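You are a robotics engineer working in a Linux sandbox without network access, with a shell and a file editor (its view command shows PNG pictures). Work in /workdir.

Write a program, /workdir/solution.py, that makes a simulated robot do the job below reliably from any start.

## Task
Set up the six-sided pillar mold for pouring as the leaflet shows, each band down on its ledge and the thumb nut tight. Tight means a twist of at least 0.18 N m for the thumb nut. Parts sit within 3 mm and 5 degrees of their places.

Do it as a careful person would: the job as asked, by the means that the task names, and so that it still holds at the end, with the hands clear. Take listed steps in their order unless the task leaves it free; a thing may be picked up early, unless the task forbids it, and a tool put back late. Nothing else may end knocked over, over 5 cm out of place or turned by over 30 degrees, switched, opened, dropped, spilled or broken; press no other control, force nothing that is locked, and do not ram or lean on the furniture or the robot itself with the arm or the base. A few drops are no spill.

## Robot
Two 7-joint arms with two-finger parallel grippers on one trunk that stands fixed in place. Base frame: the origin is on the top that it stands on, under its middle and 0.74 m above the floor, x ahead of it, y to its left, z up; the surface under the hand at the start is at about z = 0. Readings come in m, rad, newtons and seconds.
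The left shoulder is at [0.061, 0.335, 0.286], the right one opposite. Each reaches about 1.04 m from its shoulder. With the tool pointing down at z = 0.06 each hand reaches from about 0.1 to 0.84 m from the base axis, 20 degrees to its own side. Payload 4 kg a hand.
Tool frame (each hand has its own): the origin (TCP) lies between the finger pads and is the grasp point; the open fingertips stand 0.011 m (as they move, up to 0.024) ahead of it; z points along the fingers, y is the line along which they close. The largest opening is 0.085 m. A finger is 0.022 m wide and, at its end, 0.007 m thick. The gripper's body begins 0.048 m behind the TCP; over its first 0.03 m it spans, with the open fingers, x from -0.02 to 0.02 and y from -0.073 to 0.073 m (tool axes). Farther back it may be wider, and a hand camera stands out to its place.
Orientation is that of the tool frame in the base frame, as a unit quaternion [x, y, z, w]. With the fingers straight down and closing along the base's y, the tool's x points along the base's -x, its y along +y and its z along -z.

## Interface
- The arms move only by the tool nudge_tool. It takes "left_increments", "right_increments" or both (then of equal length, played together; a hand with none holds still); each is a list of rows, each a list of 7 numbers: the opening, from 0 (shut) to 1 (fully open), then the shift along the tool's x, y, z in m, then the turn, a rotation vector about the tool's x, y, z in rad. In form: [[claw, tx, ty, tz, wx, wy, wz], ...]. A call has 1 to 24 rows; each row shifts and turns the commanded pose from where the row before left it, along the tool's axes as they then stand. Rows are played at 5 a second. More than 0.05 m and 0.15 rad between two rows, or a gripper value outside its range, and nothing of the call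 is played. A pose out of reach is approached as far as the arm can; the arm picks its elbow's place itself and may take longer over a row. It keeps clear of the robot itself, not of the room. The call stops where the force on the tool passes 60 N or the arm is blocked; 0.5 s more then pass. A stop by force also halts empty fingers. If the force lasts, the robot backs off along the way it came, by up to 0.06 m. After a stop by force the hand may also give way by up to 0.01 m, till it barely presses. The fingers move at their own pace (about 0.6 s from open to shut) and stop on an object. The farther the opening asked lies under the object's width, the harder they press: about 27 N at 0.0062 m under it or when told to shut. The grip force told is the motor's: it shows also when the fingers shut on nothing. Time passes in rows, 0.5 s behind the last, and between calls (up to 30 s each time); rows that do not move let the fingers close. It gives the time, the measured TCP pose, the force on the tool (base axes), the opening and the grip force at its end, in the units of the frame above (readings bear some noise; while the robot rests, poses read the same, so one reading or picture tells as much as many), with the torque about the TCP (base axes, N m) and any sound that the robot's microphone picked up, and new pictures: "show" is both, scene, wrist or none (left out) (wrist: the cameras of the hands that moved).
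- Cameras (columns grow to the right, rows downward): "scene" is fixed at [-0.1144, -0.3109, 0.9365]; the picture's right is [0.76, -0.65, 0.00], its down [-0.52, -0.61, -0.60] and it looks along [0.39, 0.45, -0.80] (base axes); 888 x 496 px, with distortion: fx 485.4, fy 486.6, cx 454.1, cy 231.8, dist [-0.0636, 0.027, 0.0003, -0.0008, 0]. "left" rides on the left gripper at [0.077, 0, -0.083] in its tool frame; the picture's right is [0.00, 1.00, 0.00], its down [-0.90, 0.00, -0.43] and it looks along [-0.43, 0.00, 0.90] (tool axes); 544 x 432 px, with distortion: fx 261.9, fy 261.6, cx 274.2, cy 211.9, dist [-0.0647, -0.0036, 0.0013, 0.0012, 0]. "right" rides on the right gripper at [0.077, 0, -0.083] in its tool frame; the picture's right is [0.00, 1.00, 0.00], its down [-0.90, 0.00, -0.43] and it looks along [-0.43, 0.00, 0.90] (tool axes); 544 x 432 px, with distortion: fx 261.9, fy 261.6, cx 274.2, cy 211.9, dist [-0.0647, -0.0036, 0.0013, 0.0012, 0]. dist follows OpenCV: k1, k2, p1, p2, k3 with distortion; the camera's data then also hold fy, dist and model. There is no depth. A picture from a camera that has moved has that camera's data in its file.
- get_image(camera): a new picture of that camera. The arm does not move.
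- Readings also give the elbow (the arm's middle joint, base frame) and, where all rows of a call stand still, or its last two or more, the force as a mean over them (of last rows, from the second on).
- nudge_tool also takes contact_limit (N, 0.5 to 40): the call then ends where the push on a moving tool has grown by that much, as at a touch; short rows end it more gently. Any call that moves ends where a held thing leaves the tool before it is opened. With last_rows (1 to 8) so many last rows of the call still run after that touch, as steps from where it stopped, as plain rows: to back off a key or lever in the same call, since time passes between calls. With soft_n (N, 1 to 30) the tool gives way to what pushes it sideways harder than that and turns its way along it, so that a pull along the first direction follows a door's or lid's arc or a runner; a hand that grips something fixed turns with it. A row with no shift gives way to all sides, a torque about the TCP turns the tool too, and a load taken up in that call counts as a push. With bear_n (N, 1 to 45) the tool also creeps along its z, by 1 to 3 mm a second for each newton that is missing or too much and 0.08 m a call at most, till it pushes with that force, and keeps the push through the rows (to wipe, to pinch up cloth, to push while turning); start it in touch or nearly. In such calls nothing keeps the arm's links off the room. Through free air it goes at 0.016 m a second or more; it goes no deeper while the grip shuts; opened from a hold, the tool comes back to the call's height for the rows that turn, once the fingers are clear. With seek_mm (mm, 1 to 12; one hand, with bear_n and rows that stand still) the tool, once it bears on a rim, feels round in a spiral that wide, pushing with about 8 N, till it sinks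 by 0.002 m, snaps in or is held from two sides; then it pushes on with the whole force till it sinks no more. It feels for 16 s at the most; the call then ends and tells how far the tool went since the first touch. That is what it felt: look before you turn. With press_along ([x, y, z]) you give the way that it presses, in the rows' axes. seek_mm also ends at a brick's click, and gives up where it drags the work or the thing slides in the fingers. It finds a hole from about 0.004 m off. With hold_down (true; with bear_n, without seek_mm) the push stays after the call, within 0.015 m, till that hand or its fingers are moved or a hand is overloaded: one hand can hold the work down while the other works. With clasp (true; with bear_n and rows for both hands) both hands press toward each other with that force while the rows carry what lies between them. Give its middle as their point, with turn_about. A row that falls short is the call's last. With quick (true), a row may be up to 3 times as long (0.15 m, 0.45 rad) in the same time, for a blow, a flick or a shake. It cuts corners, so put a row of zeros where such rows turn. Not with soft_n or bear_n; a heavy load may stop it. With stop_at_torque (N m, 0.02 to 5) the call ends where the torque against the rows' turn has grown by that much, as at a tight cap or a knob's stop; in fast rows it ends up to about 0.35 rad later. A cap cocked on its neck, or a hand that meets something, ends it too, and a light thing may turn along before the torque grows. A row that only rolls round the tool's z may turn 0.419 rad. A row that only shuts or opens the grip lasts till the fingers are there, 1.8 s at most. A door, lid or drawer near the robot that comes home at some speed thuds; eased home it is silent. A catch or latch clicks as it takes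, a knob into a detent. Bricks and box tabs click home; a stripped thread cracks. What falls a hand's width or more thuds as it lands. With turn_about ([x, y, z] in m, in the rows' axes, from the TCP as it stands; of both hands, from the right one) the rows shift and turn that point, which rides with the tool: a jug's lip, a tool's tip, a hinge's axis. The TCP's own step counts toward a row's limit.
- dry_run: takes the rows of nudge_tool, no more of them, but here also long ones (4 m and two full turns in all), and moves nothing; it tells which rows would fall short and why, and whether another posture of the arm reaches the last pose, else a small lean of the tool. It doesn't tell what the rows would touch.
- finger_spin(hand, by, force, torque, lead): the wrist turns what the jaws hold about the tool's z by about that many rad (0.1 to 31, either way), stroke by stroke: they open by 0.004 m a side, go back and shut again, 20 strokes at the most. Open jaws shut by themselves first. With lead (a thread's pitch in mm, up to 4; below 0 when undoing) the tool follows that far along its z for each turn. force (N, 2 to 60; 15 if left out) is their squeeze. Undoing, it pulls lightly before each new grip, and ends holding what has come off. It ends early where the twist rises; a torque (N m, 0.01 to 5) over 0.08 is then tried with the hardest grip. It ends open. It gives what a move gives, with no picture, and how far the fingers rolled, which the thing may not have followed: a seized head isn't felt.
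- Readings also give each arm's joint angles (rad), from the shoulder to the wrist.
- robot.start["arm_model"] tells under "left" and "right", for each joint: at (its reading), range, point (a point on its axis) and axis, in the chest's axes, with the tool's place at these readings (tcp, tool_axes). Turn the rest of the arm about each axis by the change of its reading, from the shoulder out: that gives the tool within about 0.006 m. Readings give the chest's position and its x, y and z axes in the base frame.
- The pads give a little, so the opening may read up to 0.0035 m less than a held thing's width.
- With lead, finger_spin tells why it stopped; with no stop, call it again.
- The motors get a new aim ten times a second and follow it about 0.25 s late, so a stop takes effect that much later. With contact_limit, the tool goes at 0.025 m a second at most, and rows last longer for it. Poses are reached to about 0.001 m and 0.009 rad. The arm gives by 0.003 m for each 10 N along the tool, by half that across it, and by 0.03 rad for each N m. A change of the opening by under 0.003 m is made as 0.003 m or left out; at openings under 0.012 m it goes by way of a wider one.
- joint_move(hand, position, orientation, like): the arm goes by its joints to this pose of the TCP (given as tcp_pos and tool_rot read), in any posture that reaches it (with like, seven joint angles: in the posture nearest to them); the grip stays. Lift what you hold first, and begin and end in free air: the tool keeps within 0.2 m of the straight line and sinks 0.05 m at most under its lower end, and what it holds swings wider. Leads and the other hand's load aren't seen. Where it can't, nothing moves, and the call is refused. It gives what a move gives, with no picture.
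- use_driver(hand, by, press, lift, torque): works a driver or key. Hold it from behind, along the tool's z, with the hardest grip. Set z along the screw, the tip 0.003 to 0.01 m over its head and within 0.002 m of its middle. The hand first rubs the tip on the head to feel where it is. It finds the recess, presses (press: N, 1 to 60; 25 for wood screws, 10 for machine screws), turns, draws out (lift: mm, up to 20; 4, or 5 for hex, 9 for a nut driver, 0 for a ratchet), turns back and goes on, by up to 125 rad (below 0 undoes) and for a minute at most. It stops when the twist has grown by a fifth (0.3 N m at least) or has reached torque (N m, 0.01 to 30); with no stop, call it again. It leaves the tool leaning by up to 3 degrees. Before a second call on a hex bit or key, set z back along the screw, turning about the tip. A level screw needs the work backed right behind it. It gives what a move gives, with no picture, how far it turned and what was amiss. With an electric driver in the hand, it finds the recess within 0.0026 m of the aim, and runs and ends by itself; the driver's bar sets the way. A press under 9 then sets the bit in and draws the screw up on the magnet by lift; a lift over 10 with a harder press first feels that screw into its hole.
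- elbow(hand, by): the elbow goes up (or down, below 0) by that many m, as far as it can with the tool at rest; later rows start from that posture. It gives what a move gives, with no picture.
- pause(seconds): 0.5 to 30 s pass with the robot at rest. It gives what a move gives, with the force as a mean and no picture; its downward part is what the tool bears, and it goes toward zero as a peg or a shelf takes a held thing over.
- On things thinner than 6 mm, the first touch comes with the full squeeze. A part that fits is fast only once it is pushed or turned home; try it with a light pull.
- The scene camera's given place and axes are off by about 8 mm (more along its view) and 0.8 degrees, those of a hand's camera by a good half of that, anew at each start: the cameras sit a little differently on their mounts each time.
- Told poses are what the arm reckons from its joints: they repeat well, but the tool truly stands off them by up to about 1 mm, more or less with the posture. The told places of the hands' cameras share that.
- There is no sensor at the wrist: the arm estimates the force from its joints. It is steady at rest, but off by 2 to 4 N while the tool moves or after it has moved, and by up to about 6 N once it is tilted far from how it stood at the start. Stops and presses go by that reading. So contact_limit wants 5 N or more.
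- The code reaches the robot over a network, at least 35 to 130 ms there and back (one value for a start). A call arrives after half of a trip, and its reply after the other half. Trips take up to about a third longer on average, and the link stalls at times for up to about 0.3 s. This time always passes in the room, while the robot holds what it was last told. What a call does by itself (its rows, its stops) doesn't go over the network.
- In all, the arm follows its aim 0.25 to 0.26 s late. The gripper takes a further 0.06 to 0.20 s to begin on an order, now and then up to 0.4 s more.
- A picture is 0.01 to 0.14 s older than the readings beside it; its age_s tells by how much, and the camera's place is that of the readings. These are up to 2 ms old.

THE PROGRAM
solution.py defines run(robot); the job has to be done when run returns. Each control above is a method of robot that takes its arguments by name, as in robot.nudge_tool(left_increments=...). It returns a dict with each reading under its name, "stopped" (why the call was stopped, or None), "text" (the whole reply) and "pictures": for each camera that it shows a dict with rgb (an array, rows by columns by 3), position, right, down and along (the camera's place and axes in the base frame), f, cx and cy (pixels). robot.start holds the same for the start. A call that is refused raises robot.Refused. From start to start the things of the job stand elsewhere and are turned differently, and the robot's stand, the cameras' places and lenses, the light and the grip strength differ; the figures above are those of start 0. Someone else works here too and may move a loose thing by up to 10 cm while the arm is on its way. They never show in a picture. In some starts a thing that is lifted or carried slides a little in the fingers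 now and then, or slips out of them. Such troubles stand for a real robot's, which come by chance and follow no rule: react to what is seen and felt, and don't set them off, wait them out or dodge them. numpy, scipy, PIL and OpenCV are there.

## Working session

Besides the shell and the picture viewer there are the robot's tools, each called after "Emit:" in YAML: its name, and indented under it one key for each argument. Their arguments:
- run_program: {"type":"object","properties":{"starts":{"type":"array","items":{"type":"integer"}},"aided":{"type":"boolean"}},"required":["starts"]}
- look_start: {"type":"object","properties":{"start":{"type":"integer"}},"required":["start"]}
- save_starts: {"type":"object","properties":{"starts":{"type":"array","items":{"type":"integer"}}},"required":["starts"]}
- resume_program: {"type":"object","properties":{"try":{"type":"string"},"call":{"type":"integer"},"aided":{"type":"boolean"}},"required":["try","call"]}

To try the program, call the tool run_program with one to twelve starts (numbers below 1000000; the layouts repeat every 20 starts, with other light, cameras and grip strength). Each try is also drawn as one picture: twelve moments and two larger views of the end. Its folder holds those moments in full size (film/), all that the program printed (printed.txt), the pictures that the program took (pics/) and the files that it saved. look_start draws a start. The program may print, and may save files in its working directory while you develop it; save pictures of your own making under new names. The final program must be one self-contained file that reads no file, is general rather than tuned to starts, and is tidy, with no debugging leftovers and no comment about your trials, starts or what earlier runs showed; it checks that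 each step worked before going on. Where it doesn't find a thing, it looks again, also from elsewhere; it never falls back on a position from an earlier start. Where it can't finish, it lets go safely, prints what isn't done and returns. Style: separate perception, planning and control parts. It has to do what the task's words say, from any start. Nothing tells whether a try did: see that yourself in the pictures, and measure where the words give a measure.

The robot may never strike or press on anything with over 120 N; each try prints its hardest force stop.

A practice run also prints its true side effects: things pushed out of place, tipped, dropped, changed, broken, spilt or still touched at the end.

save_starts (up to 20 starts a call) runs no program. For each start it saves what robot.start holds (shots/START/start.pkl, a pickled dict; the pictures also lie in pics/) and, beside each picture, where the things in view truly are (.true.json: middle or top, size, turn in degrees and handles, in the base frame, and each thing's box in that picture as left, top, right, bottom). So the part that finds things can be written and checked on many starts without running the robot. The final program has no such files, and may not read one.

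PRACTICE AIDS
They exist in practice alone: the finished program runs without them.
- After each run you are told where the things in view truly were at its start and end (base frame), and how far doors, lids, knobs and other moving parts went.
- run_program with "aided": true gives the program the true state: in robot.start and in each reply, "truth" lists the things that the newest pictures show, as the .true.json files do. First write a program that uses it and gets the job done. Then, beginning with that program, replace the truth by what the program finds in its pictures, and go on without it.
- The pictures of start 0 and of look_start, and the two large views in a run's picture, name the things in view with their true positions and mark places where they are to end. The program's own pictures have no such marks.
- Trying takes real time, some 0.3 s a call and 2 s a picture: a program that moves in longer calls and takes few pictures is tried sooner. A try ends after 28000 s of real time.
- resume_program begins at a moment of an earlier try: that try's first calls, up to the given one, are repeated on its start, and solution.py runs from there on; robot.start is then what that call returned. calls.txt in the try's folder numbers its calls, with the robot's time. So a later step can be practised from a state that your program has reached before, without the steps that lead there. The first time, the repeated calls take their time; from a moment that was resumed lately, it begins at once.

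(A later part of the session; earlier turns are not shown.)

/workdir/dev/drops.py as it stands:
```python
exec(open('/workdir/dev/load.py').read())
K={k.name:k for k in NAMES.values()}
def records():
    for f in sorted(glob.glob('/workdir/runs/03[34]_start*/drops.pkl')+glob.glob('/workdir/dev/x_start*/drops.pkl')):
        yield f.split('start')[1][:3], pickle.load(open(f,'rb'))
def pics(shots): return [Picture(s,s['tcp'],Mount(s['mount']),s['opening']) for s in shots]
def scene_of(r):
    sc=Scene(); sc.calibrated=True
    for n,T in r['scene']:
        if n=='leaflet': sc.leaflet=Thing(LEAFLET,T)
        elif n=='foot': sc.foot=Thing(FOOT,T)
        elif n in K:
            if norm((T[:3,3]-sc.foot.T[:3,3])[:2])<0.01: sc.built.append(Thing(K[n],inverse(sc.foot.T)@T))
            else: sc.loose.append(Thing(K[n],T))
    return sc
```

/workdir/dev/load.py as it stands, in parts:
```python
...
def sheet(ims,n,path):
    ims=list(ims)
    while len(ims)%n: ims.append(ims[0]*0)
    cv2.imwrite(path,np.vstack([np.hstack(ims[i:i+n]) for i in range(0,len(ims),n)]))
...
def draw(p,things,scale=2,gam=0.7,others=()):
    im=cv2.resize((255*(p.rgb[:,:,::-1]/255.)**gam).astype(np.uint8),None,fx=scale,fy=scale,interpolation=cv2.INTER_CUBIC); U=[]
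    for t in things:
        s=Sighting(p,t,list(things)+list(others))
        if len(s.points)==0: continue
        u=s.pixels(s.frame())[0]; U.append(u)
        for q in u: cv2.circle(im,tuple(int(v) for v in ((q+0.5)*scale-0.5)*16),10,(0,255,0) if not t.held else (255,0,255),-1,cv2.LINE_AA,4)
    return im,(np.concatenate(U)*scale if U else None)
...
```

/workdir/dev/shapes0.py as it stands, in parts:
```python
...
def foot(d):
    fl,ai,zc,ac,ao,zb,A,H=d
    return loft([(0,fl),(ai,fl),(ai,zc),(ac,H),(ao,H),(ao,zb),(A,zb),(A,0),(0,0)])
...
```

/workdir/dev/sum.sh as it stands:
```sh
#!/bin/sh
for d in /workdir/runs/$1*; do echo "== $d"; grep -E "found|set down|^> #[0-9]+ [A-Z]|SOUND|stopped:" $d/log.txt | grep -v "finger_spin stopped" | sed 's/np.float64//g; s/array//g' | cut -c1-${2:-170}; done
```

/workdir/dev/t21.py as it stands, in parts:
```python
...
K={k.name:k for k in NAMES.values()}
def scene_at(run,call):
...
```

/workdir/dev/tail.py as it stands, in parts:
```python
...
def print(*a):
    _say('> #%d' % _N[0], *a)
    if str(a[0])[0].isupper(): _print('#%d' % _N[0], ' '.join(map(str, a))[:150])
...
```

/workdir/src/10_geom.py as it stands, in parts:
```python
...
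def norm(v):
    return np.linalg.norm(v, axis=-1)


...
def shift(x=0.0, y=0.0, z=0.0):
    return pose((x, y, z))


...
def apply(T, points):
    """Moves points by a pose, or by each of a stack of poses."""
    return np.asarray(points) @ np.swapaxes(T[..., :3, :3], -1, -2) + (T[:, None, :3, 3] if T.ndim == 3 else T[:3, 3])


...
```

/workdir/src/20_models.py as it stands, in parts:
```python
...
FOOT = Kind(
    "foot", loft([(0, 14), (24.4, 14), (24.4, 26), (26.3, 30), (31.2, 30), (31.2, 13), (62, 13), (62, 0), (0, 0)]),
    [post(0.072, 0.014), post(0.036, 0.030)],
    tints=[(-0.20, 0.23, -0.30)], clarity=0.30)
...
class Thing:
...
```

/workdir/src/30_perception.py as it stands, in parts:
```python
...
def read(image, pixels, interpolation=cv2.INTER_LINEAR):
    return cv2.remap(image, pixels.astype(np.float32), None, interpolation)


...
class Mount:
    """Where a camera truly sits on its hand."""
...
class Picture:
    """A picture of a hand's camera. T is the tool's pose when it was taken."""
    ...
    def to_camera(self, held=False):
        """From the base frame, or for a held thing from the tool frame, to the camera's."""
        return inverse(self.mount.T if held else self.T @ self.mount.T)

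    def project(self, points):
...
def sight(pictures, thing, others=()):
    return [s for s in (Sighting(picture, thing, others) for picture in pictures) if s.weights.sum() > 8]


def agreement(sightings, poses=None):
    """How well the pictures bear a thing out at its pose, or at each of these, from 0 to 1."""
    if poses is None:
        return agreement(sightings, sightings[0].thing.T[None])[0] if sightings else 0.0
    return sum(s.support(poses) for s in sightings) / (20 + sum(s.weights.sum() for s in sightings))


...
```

View /workdir/runs/037_start303/film.png

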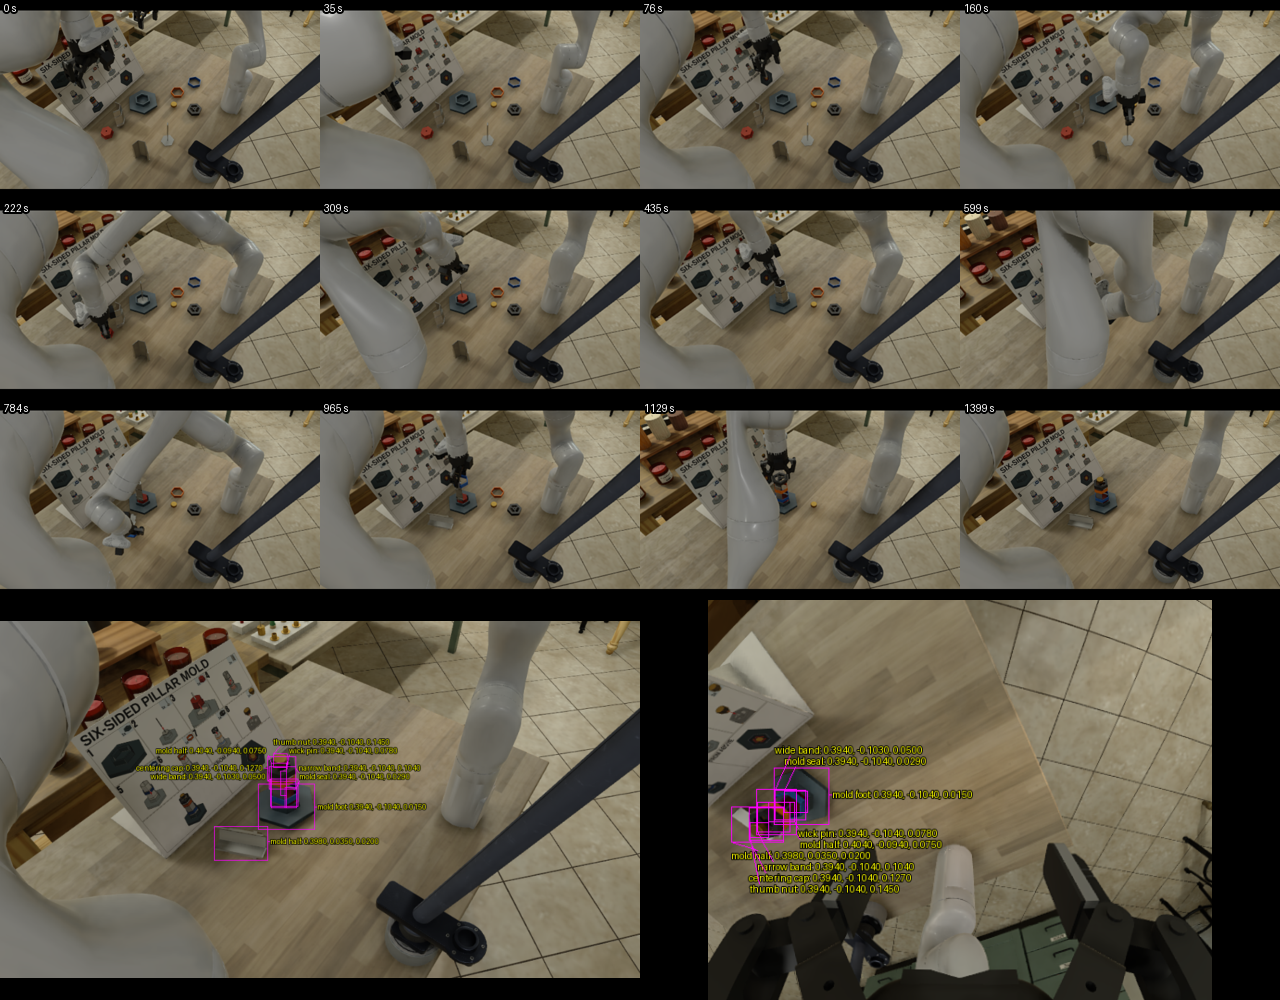

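```bash
cd /workdir; cat runs/037_start300/printed.txt | tail -3; ls runs/037_start300/pics | wc -l;  ls runs/037_start309/pics | wc -l; ls runs/037_start306/pics | wc -l; cat dev/show.py; sh dev/sum.sh 037_start301 200; python dev/show.py 037_start303 258 262 273 277 294 308
```

```text
46
46
46
exec(open('/workdir/dev/load.py').read())
S=pickle.load(open(glob.glob(f'/workdir/runs/{sys.argv[1]}*/shots.pkl')[0],'rb'))
K={k.name:k for k in NAMES.values()}
ims=[]
for c in map(int,sys.argv[2:]):
    s=min(S,key=lambda s:abs(s['call']-c))
    p=Picture(s,s['tcp'],Mount(s['mount']),s['opening'])
    th=[Thing(K[n],T,K[n].holds[0] if h else None) for n,T,h in s['scene']]
    im,_=draw(p,th,2); cv2.putText(im,'%d %s'%(s['call'],s['tag'][-28:]),(5,20),0,0.7,(0,0,255),2)
    ims.append(im if len(sys.argv)<5 else cv2.resize(im,None,fx=0.6,fy=0.6,interpolation=cv2.INTER_AREA))
sheet(ims,min(len(ims),2 if len(ims)<5 else 3),'/workdir/dev/o.png')
== /workdir/runs/037_start301
   #73 nudge_tool stopped: stopped in row 5 (right hand): the held thing left the tool; the commanded pose is now the measured one [-0.9 -0.1  2. ]
> #73 Setback: the right hand was stopped: stopped in row 5 (right hand): the held thing left the tool; the commanded pose is now the measured one.
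> #75 Setback: the wick pin is not in the hand.
   #84 found wick pin 4 ['27:-1/0.01/0.95', '0:-7/-0.00/0.94', '14:-9/0.02/0.97'] []
   #114 found wick pin 14 ['99:13/0.29/1.00', '105:3/0.22/1.00', '11:-3/0.00/0.86', '0:-6/0.01/0.88'] [(([0.583, 0.269, 0.013]), 100)]
   #124 found wick pin 3 ['99:-13/0.15/0.98', '0:-36/0.06/1.00', '10:-37/0.05/0.99'] []
   #154 found wick pin 14 ['99:17/0.24/1.00', '5:0/0.00/1.00', '27:-3/0.00/0.86'] [(([0.582, 0.27 , 0.013]), 100)]
   #163 found wick pin 3 ['99:-15/0.14/0.98', '102:-21/0.12/1.00', '0:-39/0.05/1.00', '25:-40/0.04/0.99'] []
   #193 found wick pin 14 ['103:11/0.28/1.00', '99:7/0.25/1.00', '122:4/0.23/1.00', '3:-1/0.00/0.99'] [(([0.576, 0.275, 0.04 ]), 103), (([ 0.691, -0.127,  0.013]), 100)]
   #201 found wick pin 3 ['99:14/0.24/1.00', '0:-26/0.08/1.00', '14:-27/0.10/1.00', '24:-38/0.05/0.99'] []
   #230 found wick pin 14 ['99:11/0.28/1.00', '112:6/0.24/1.00', '0:-1/-0.00/1.00', '31:-3/0.01/0.98', '81:-21/0.12/0.96'] [(([0.583, 0.27 , 0.013]), 100)]
   #240 found wick pin 3 ['99:-14/0.14/0.98', '25:-14/0.11/0.99', '0:-38/0.05/0.99'] []
> #240 Giving up: the wick pin could not be built in.
> #241 Not done: wick pin, seal, mold half, mold half, wide band, narrow band, centering cap, thumb nut
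```

View /workdir/dev/o.png

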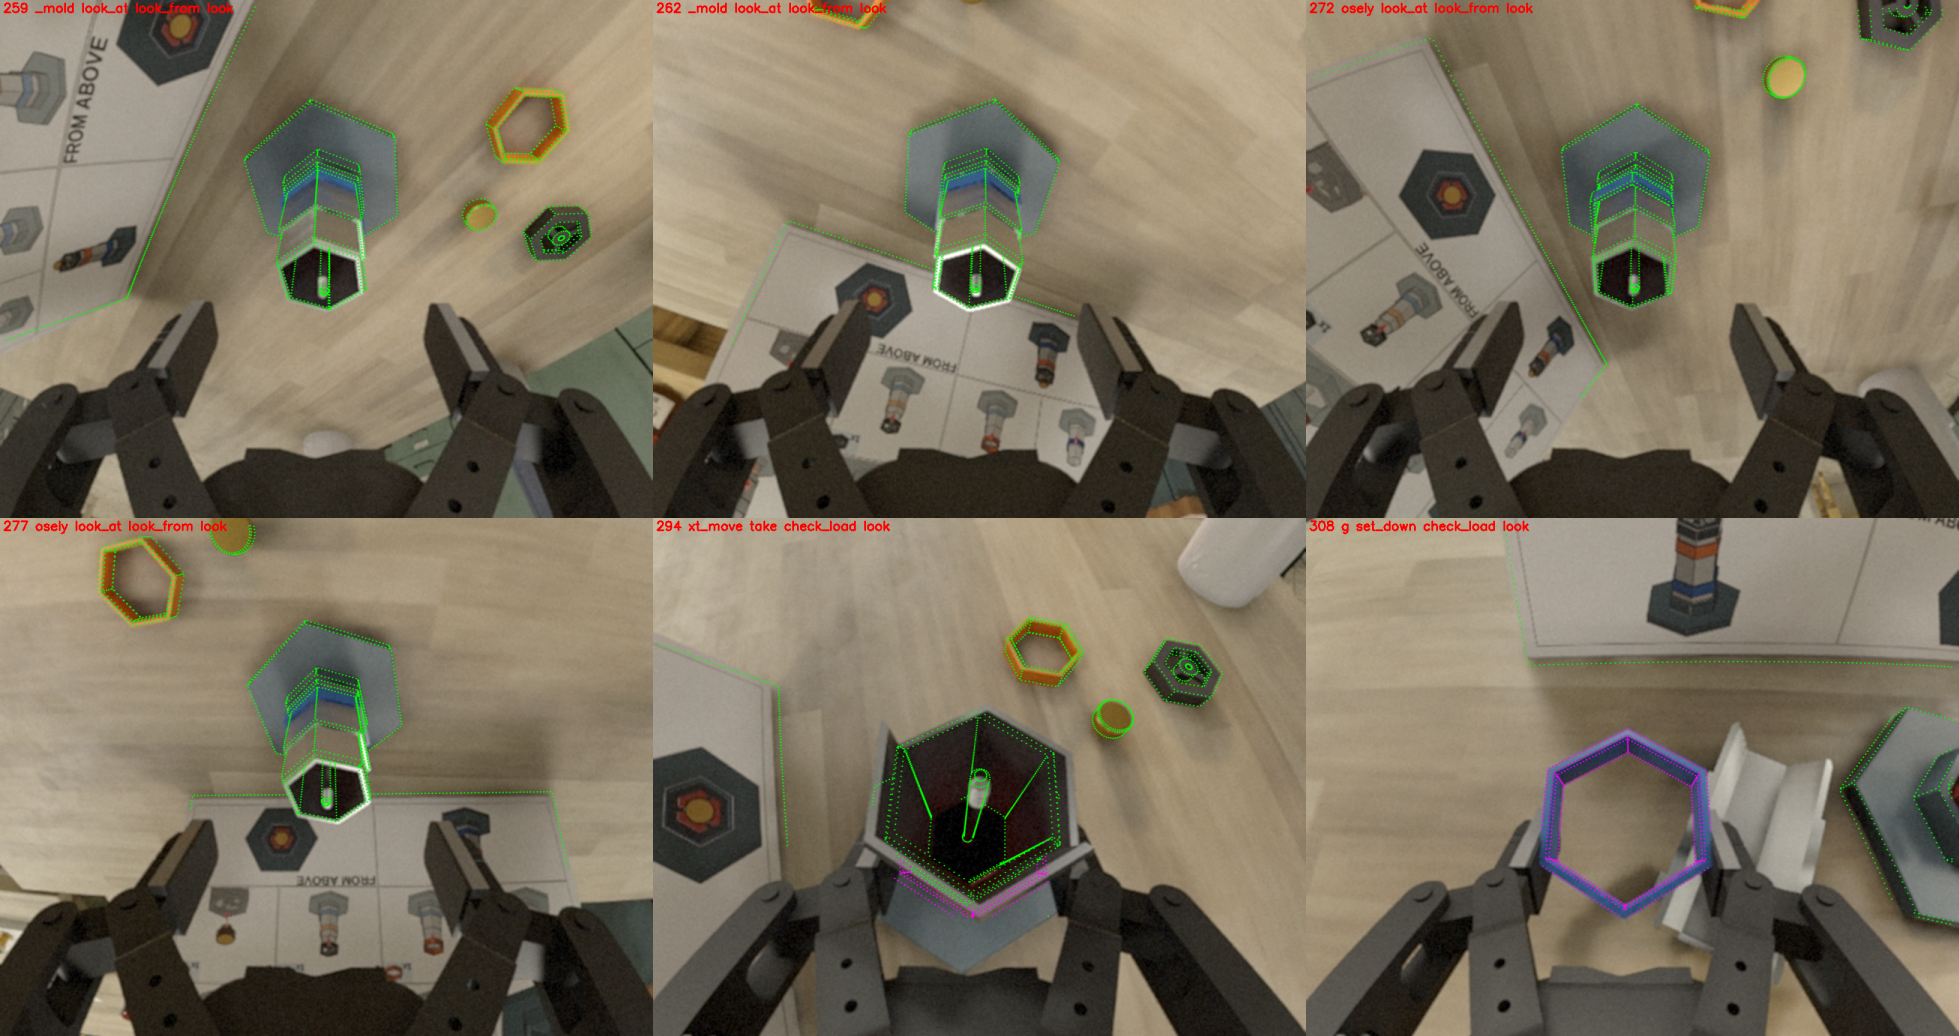

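```bash
cd /workdir; export OMP_NUM_THREADS=1; cat > dev/t28.py <<'E'
import sys; a=sys.argv; sys.argv=a[:1]
exec(open('/workdir/dev/t21.py').read())
ims=[]
for c in a[3:]:
    sc,pl,s,_=scene_at(a[1],int(c)); k=K[a[2]]
    p=Picture(s,s['tcp'],Mount(s['mount']),s['opening'])
    th=Thing(k,sc.foot.T@shift(z=k.seat))
    u=p.project(apply(p.to_camera(),th.middle)).astype(int)
    for things in ([],[th]):
        im,_=draw(p,things,5,others=sc.things)
        ims.append(im[5*(u[1]-50):5*(u[1]+50),5*(u[0]-50):5*(u[0]+50)])
sheet(ims,4,'/workdir/dev/o.png')
E
python dev/t28.py 037_start303 "wide band" 259 262 272 277; cp dev/o.png dev/o2.png; python dev/show.py 037_start301 71 75 78 80 82 84
```

```text
(no output)
```

View /workdir/dev/o2.png

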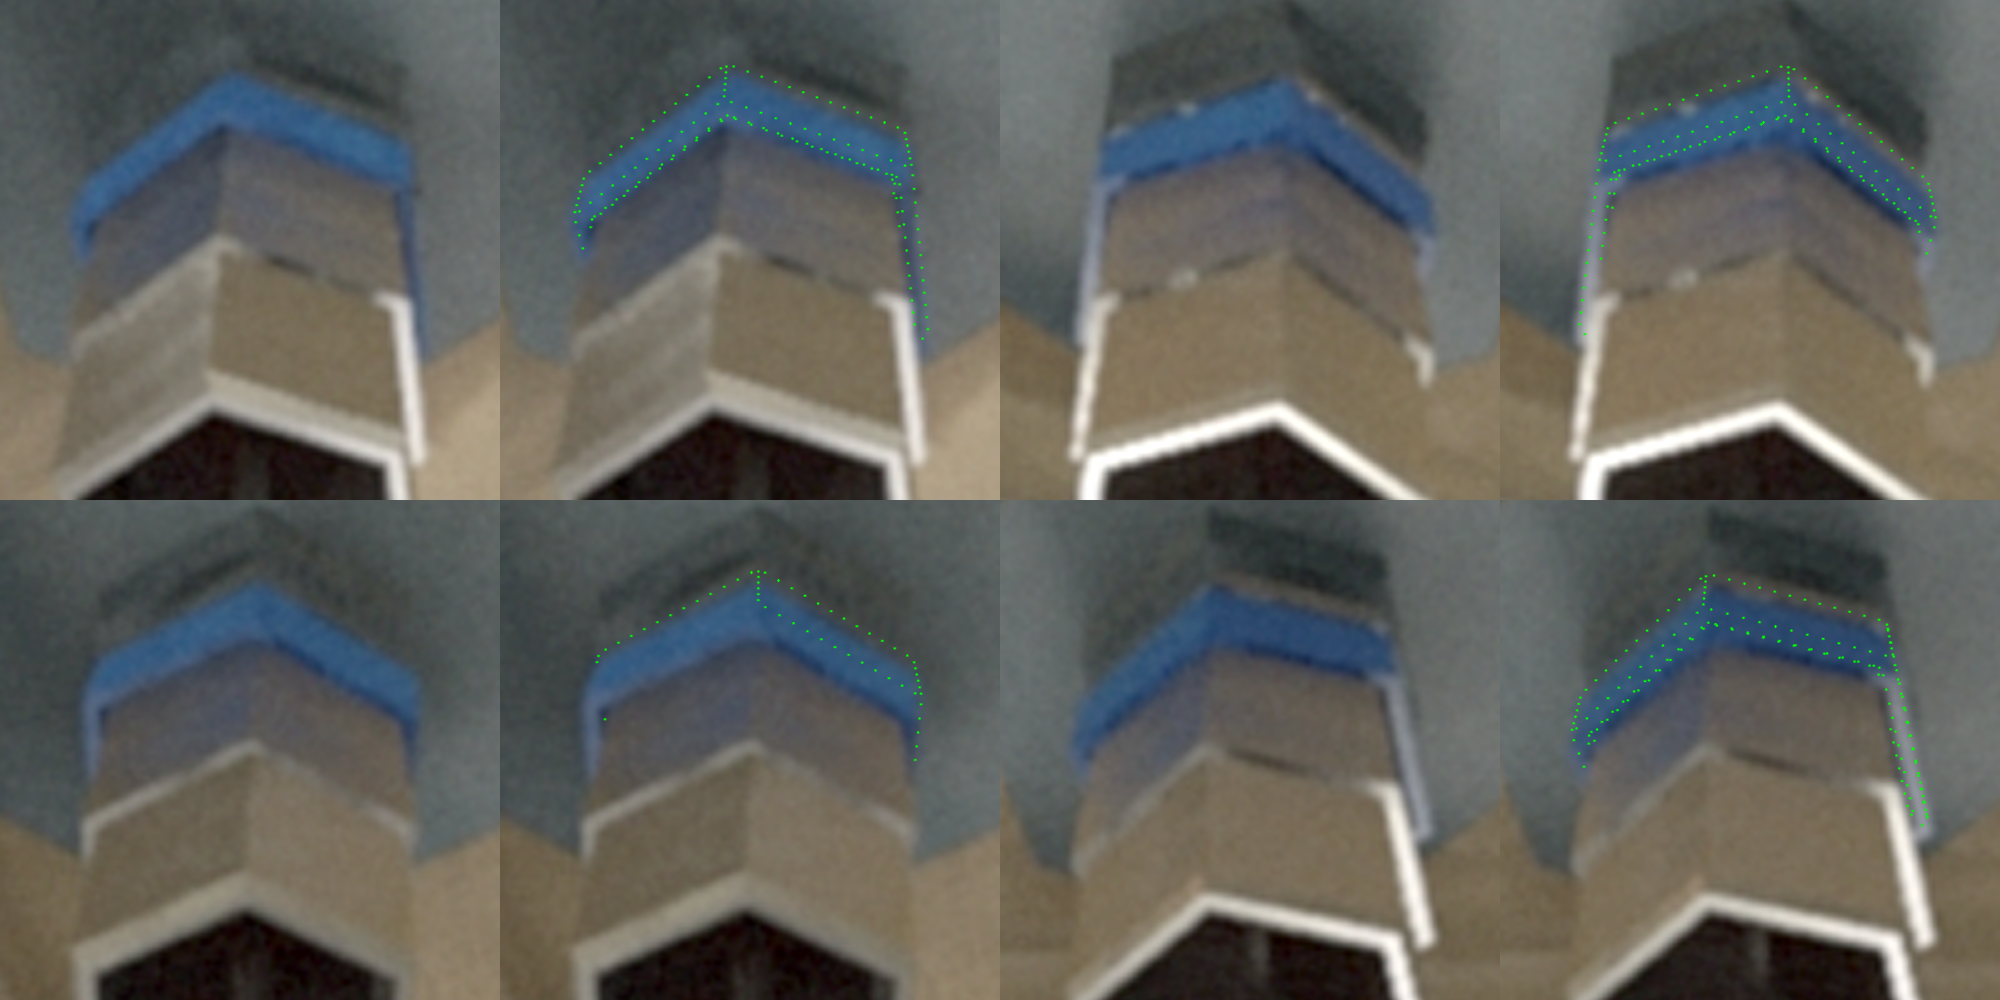

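View /workdir/dev/o.png

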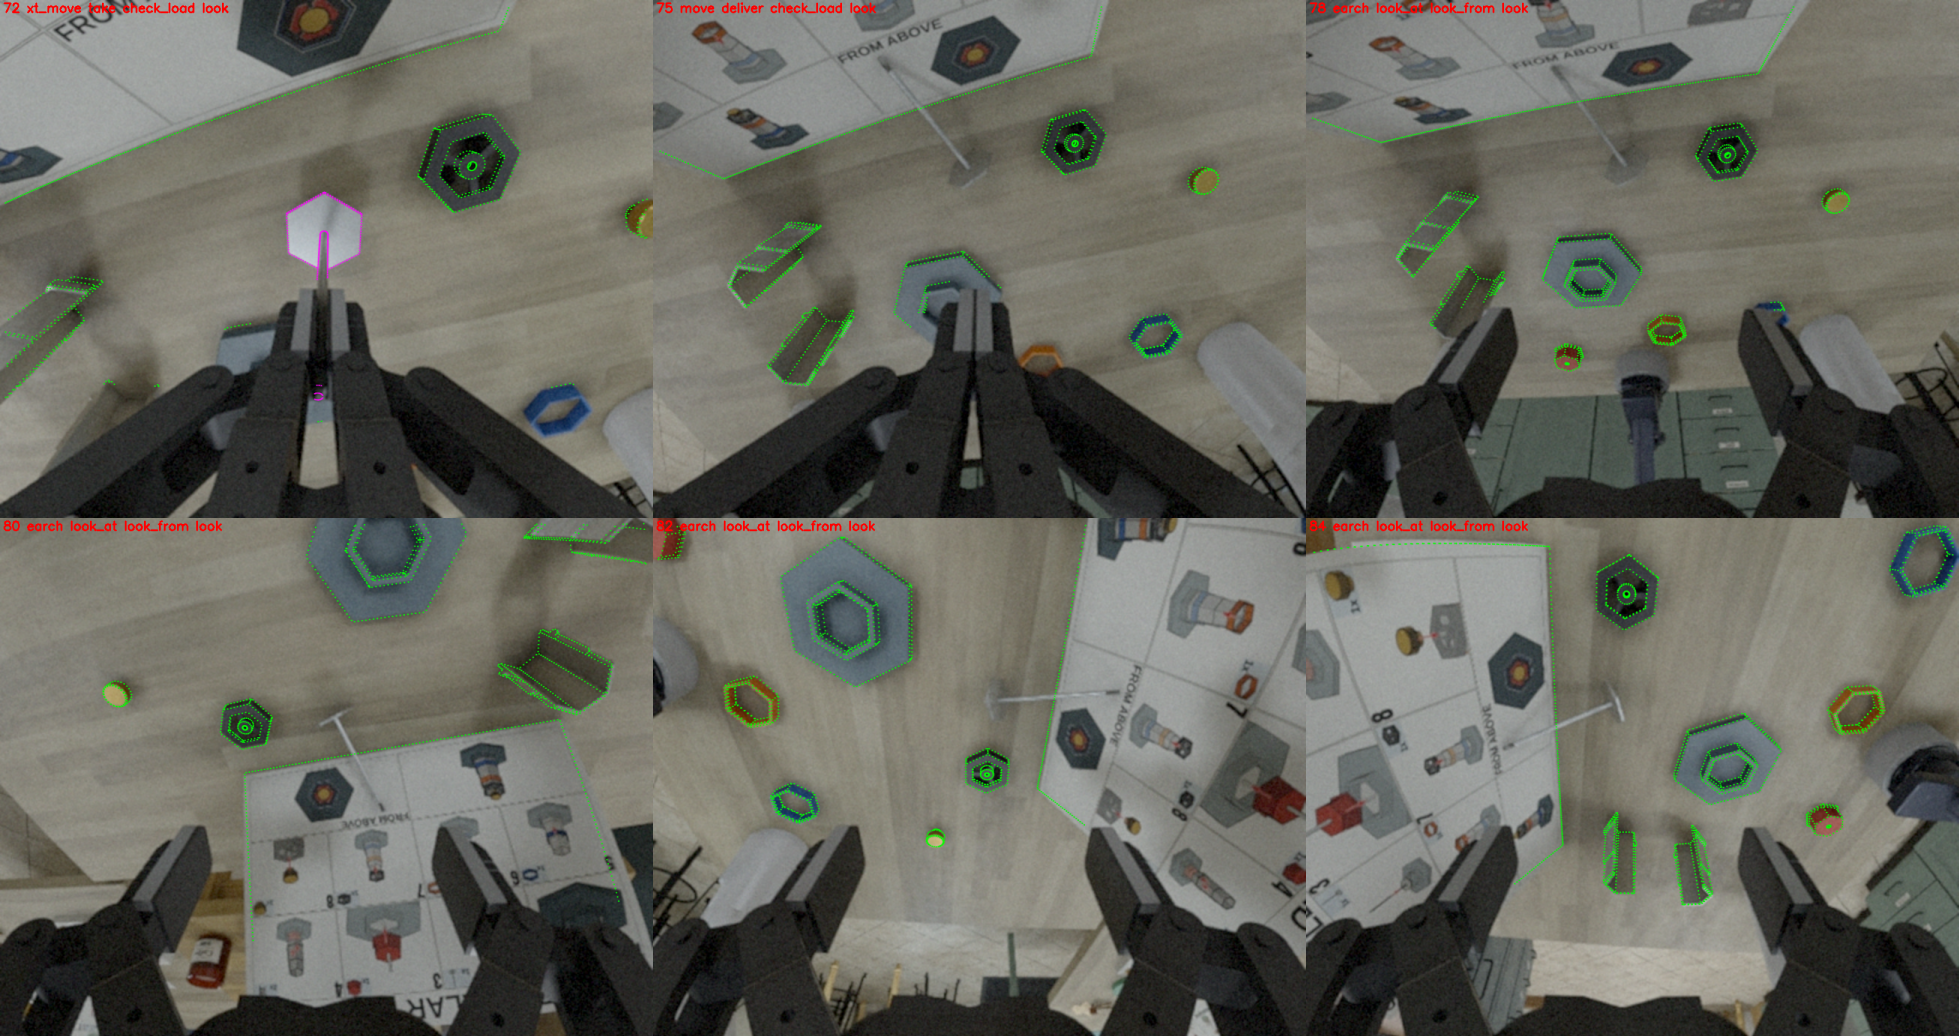

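```bash
cd /workdir; export OMP_NUM_THREADS=1; grep "wick pin" dev/t25.out | cut -c1-120; cat dev/t16.py; cat > dev/t29.py <<'E'
# agreement of built parts in the inspect pictures
import sys; a=sys.argv; sys.argv=a[:1]
exec(open('/workdir/dev/t21.py').read())
for f in sorted(sum((glob.glob(f'/workdir/runs/{r}*/shots.pkl') for r in a[1:]),[])):
    S=pickle.load(open(f,'rb')); S=[s for s in S if 'look_at_mold' in s['tag']]; print(f.split('/')[3])
    for s0,s1 in zip(S[::2],S[1::2]):
        if s1['call']-s0['call']>9: continue
        th=[Thing(K[n],T) for n,T,h in s1['scene'] if not h]; foot=[t for t in th if t.kind is FOOT][0]
        ps=[Picture(s,s['tcp'],Mount(s['mount']),s['opening']) for s in (s0,s1)]
        out=[]
        for t in th:
            if t is not foot and norm((t.T[:3,3]-foot.T[:3,3])[:2])<0.005:
                ss=sight(ps,t,th); out.append('%s %.2f/%d'%(t.kind.name[-8:],agreement(ss),sum(x.weights.sum() for x in ss)))
        print('  ',s1['call'],' | '.join(out))
E
python dev/t29.py 037 036_start221 036_start218
```

```text
201.0 wick pin 106 BAD 13.2 100 ['105:44/0.24/0.83', '99:31/0.27/0.89', '87:0/0.20/0.94', '16:-11/0.08/0.99', '0:-16/-0.
208.1 wick pin 100 ok  0.8 100 ['99:174/0.61/0.89', '3:-33/0.09/1.00', '12:-34/0.09/1.00'] 3s
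209.2 wick pin 100 ok  1.3 100 ['99:171/0.59/0.92', '7:-22/0.10/0.99', '30:-26/0.12/1.00'] 3s
211.5 wick pin 100 ok  0.9 100 ['99:166/0.64/0.94', '3:-24/0.11/0.83', '73:-35/0.09/1.00'] 3s
212.0 wick pin 100 ok  0.8 100 ['99:190/0.60/0.82', '88:41/0.32/0.98', '8:-7/0.17/1.00'] 3s
213.3 wick pin 0 ok  2.0 0 ['0:71/0.43/1.00', '15:-4/0.12/1.00', '99:-19/0.13/1.00'] 3s
214#91 wick pin 106 ok  1.9 106 ['105:110/0.54/0.93', '99:91/0.50/0.92', '23:-2/0.02/0.99'] 3s
216#91 wick pin 100 ok  1.3 100 ['99:178/0.65/0.89', '23:-15/0.15/0.95', '8:-21/0.09/0.98'] 3s
217#88 wick pin 107 ok  1.5 106 ['106:117/0.53/0.85', '99:49/0.32/0.90', '86:21/0.26/0.95'] 4s
exec(open('/workdir/dev/drops.py').read())
import multiprocessing as mp
def job(a):
    n,R=a; est=[]; out=[]; ims=[]
    for i,r in enumerate(R):
        if not r['truth']: continue
        k=K[r['kind']]; c=np.array(r['truth']['centre'])
        sc=scene_of(r); sc.loose+=est; t0=time.time()
        use=len(sys.argv)<2 or any(f'{n}.{i}'.startswith(x) or x==k.name for x in sys.argv[1:])
        if not use:
            if (n,i) in OLD: est.append(Thing(k,OLD[n,i]))
            continue
        ps=pics(r['wide'][:4]); msg=''
        for stage in range(2):
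            F=sc.find_fallen(ps,k,nearby(r['point'],0.25) if stage==0 else nearby(t.middle,0.09)); t=F[0] if F else None
            if not t: msg+=' none %s'%sc.dbg; break
            e=norm(t.middle-c)/MM
            msg+=' | err %5.1f tilt %3.0f %s'%(e,lean_of(t.T)/DEG,(len(F),[(int(a),float(b)) for a,b in sc.dbg]))
            if stage==1 or not r['close']: break
            if e>40: t.T=shift(*(c-t.middle))@t.T
            ps=pics(r['close'])
        dt=abs(lean_of(t.T)/DEG-r['truth']['tilt']) if t else 99
        if t and 'band' in k.name: dt=min(dt,abs(180-lean_of(t.T)/DEG-r['truth']['tilt']))
        ok=t and e<3.5 and dt<5
        print(f"{n}.{i} {k.name:13s} {r['truth']['tilt']:3d} {'ok ' if ok else 'BAD'}{msg} {time.time()-t0:.0f}s",flush=True)
        if t:
            est.append(t); out.append(((n,i),t.T))
            if not ok:
                for p in ps[:2]:
                    im,u=draw(p,[t],2)
                    if u is not None: o=crop(im,u,300); cv2.putText(o,f'{n}.{i}',(3,14),0,0.5,(0,0,255),1); ims.append(o)
    return out,ims
import os
OLD=pickle.load(open('/workdir/dev/est.pkl','rb')) if os.path.exists('/workdir/dev/est.pkl') else {}
cv2.setNumThreads(1)
with mp.get_context('fork').Pool(2) as P: res=P.map(job,list(records()),1)
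OLD.update(dict(x for o,_ in res for x in o)); pickle.dump(OLD,open('/workdir/dev/est.pkl','wb'))
ims=[x for _,m in res for x in m]
if ims: sheet(ims,6,'/workdir/dev/o.png')
036_start218
   97 wick pin 0.63/195
   154 wick pin 0.51/115 | seal 0.74/194
   187 wick pin 0.50/104 | seal 0.59/137 | old half 0.52/480
   226 wick pin 0.33/69 | seal 0.00/0 | old half 0.62/599 | old half 0.59/373
   252 wick pin 0.29/69 | seal 0.00/0 | old half 0.62/484 | old half 0.61/322 | ide band 0.80/292
   324 wick pin 0.25/70 | seal 0.00/0 | old half 0.48/266 | old half 0.63/321 | ide band 0.71/276 | row band 0.75/324
   355 wick pin 0.22/38 | seal 0.00/0 | old half 0.36/55 | old half 0.33/79 | ide band 0.70/248 | row band 0.72/218 | ring cap 0.57/536
   428 wick pin -0.07/38 | seal 0.00/0 | old half 0.13/67 | old half 0.34/84 | ide band 0.71/276 | row band 0.74/247 | ring cap 0.37/556
   456 wick pin 0.00/0 | seal 0.00/0 | old half 0.16/57 | old half 0.34/82 | ide band 0.70/276 | row band 0.71/246 | ring cap 0.51/409 | humb nut 0.74/206
036_start221
   85 wick pin 0.65/211
   172 wick pin 0.51/122 | seal 0.71/177
   206 wick pin 0.50/85 | seal 0.50/43 | old half 0.61/623
   242 wick pin 0.22/79 | seal 0.00/0 | old half 0.57/560 | old half 0.43/370
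   285 wick pin 0.24/71 | seal 0.00/0 | old half 0.61/476 | old half 0.57/303 | ide band 0.73/288
   313 wick pin 0.29/71 | seal 0.00/0 | old half 0.67/233 | old half 0.61/369 | ide band 0.77/282 | row band 0.78/319
   387 wick pin 0.26/37 | seal 0.00/0 | old half 0.22/47 | old half 0.46/126 | ide band 0.76/281 | row band 0.77/237 | ring cap 0.54/576
   435 wick pin 0.00/0 | seal 0.00/0 | old half 0.26/44 | old half 0.42/123 | ide band 0.73/272 | row band 0.71/236 | ring cap 0.46/430 | humb nut 0.83/215
037_start209
   82 wick pin 0.64/206
   144 wick pin 0.50/125 | seal 0.74/193
   178 wick pin 0.56/94 | seal 0.48/120 | old half 0.62/475
   213 wick pin 0.22/75 | seal 0.00/0 | old half 0.46/390 | old half 0.50/616
   251 wick pin 0.31/70 | seal 0.00/0 | old half 0.55/291 | old half 0.66/461 | ide band 0.63/277
   286 wick pin 0.30/67 | seal 0.00/0 | old half 0.58/251 | old half 0.60/333 | ide band 0.78/292 | row band 0.78/330
   325 wick pin 0.22/41 | seal 0.00/0 | old half 0.41/102 | old half 0.31/53 | ide band 0.68/296 | row band 0.74/206 | ring cap 0.44/604
   412 wick pin 0.00/0 | seal 0.00/0 | old half 0.34/52 | old half 0.44/91 | ide band 0.75/283 | row band 0.72/237 | ring cap 0.52/412 | humb nut 0.73/204
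037_start301
037_start303
   85 wick pin 0.61/204
   158 wick pin 0.39/123 | seal 0.70/191
   193 wick pin 0.43/107 | seal 0.63/140 | old half 0.53/488
   226 wick pin 0.27/69 | seal 0.00/0 | old half 0.51/320 | old half 0.57/572
   262 wick pin 0.01/67 | seal 0.00/0 | old half 0.44/535 | old half 0.45/337
   551 wick pin 0.50/69 | seal 0.00/0 | old half 0.06/356 | old half 0.63/403 | ide band 0.75/271
   585 wick pin 0.40/68 | seal 0.00/0 | old half 0.11/273 | old half 0.54/306 | ide band 0.69/263 | row band 0.72/301
   616 wick pin 0.08/35 | seal 0.00/0 | old half 0.45/106 | old half 0.22/53 | ide band 0.62/211 | row band 0.71/201 | ring cap 0.42/514
   666 wick pin 0.00/0 | seal 0.00/0 | old half 0.41/148 | old half 0.28/52 | ide band 0.67/264 | row band 0.67/201 | ring cap 0.49/406 | humb nut 0.70/203
037_start304
   86 wick pin 0.59/195
   150 wick pin 0.36/121 | seal 0.72/192
   184 wick pin 0.51/125 | seal 0.66/142 | old half 0.65/501
   218 wick pin 0.26/73 | seal 0.00/0 | old half 0.57/371 | old half 0.59/595
   252 wick pin 0.28/69 | seal 0.00/0 | old half 0.52/473 | old half 0.53/343 | ide band 0.71/283
   294 wick pin 0.26/71 | seal 0.00/0 | old half 0.57/252 | old half 0.57/352 | ide band 0.71/261 | row band 0.74/328
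   329 wick pin 0.20/41 | seal 0.00/0 | old half 0.39/75 | old half 0.38/97 | ide band 0.73/224 | row band 0.79/241 | ring cap 0.55/565
   484 wick pin 0.00/0 | seal 0.00/0 | old half 0.45/97 | old half 0.42/85 | ide band 0.78/269 | row band 0.77/238 | ring cap 0.52/413 | humb nut 0.83/215
```

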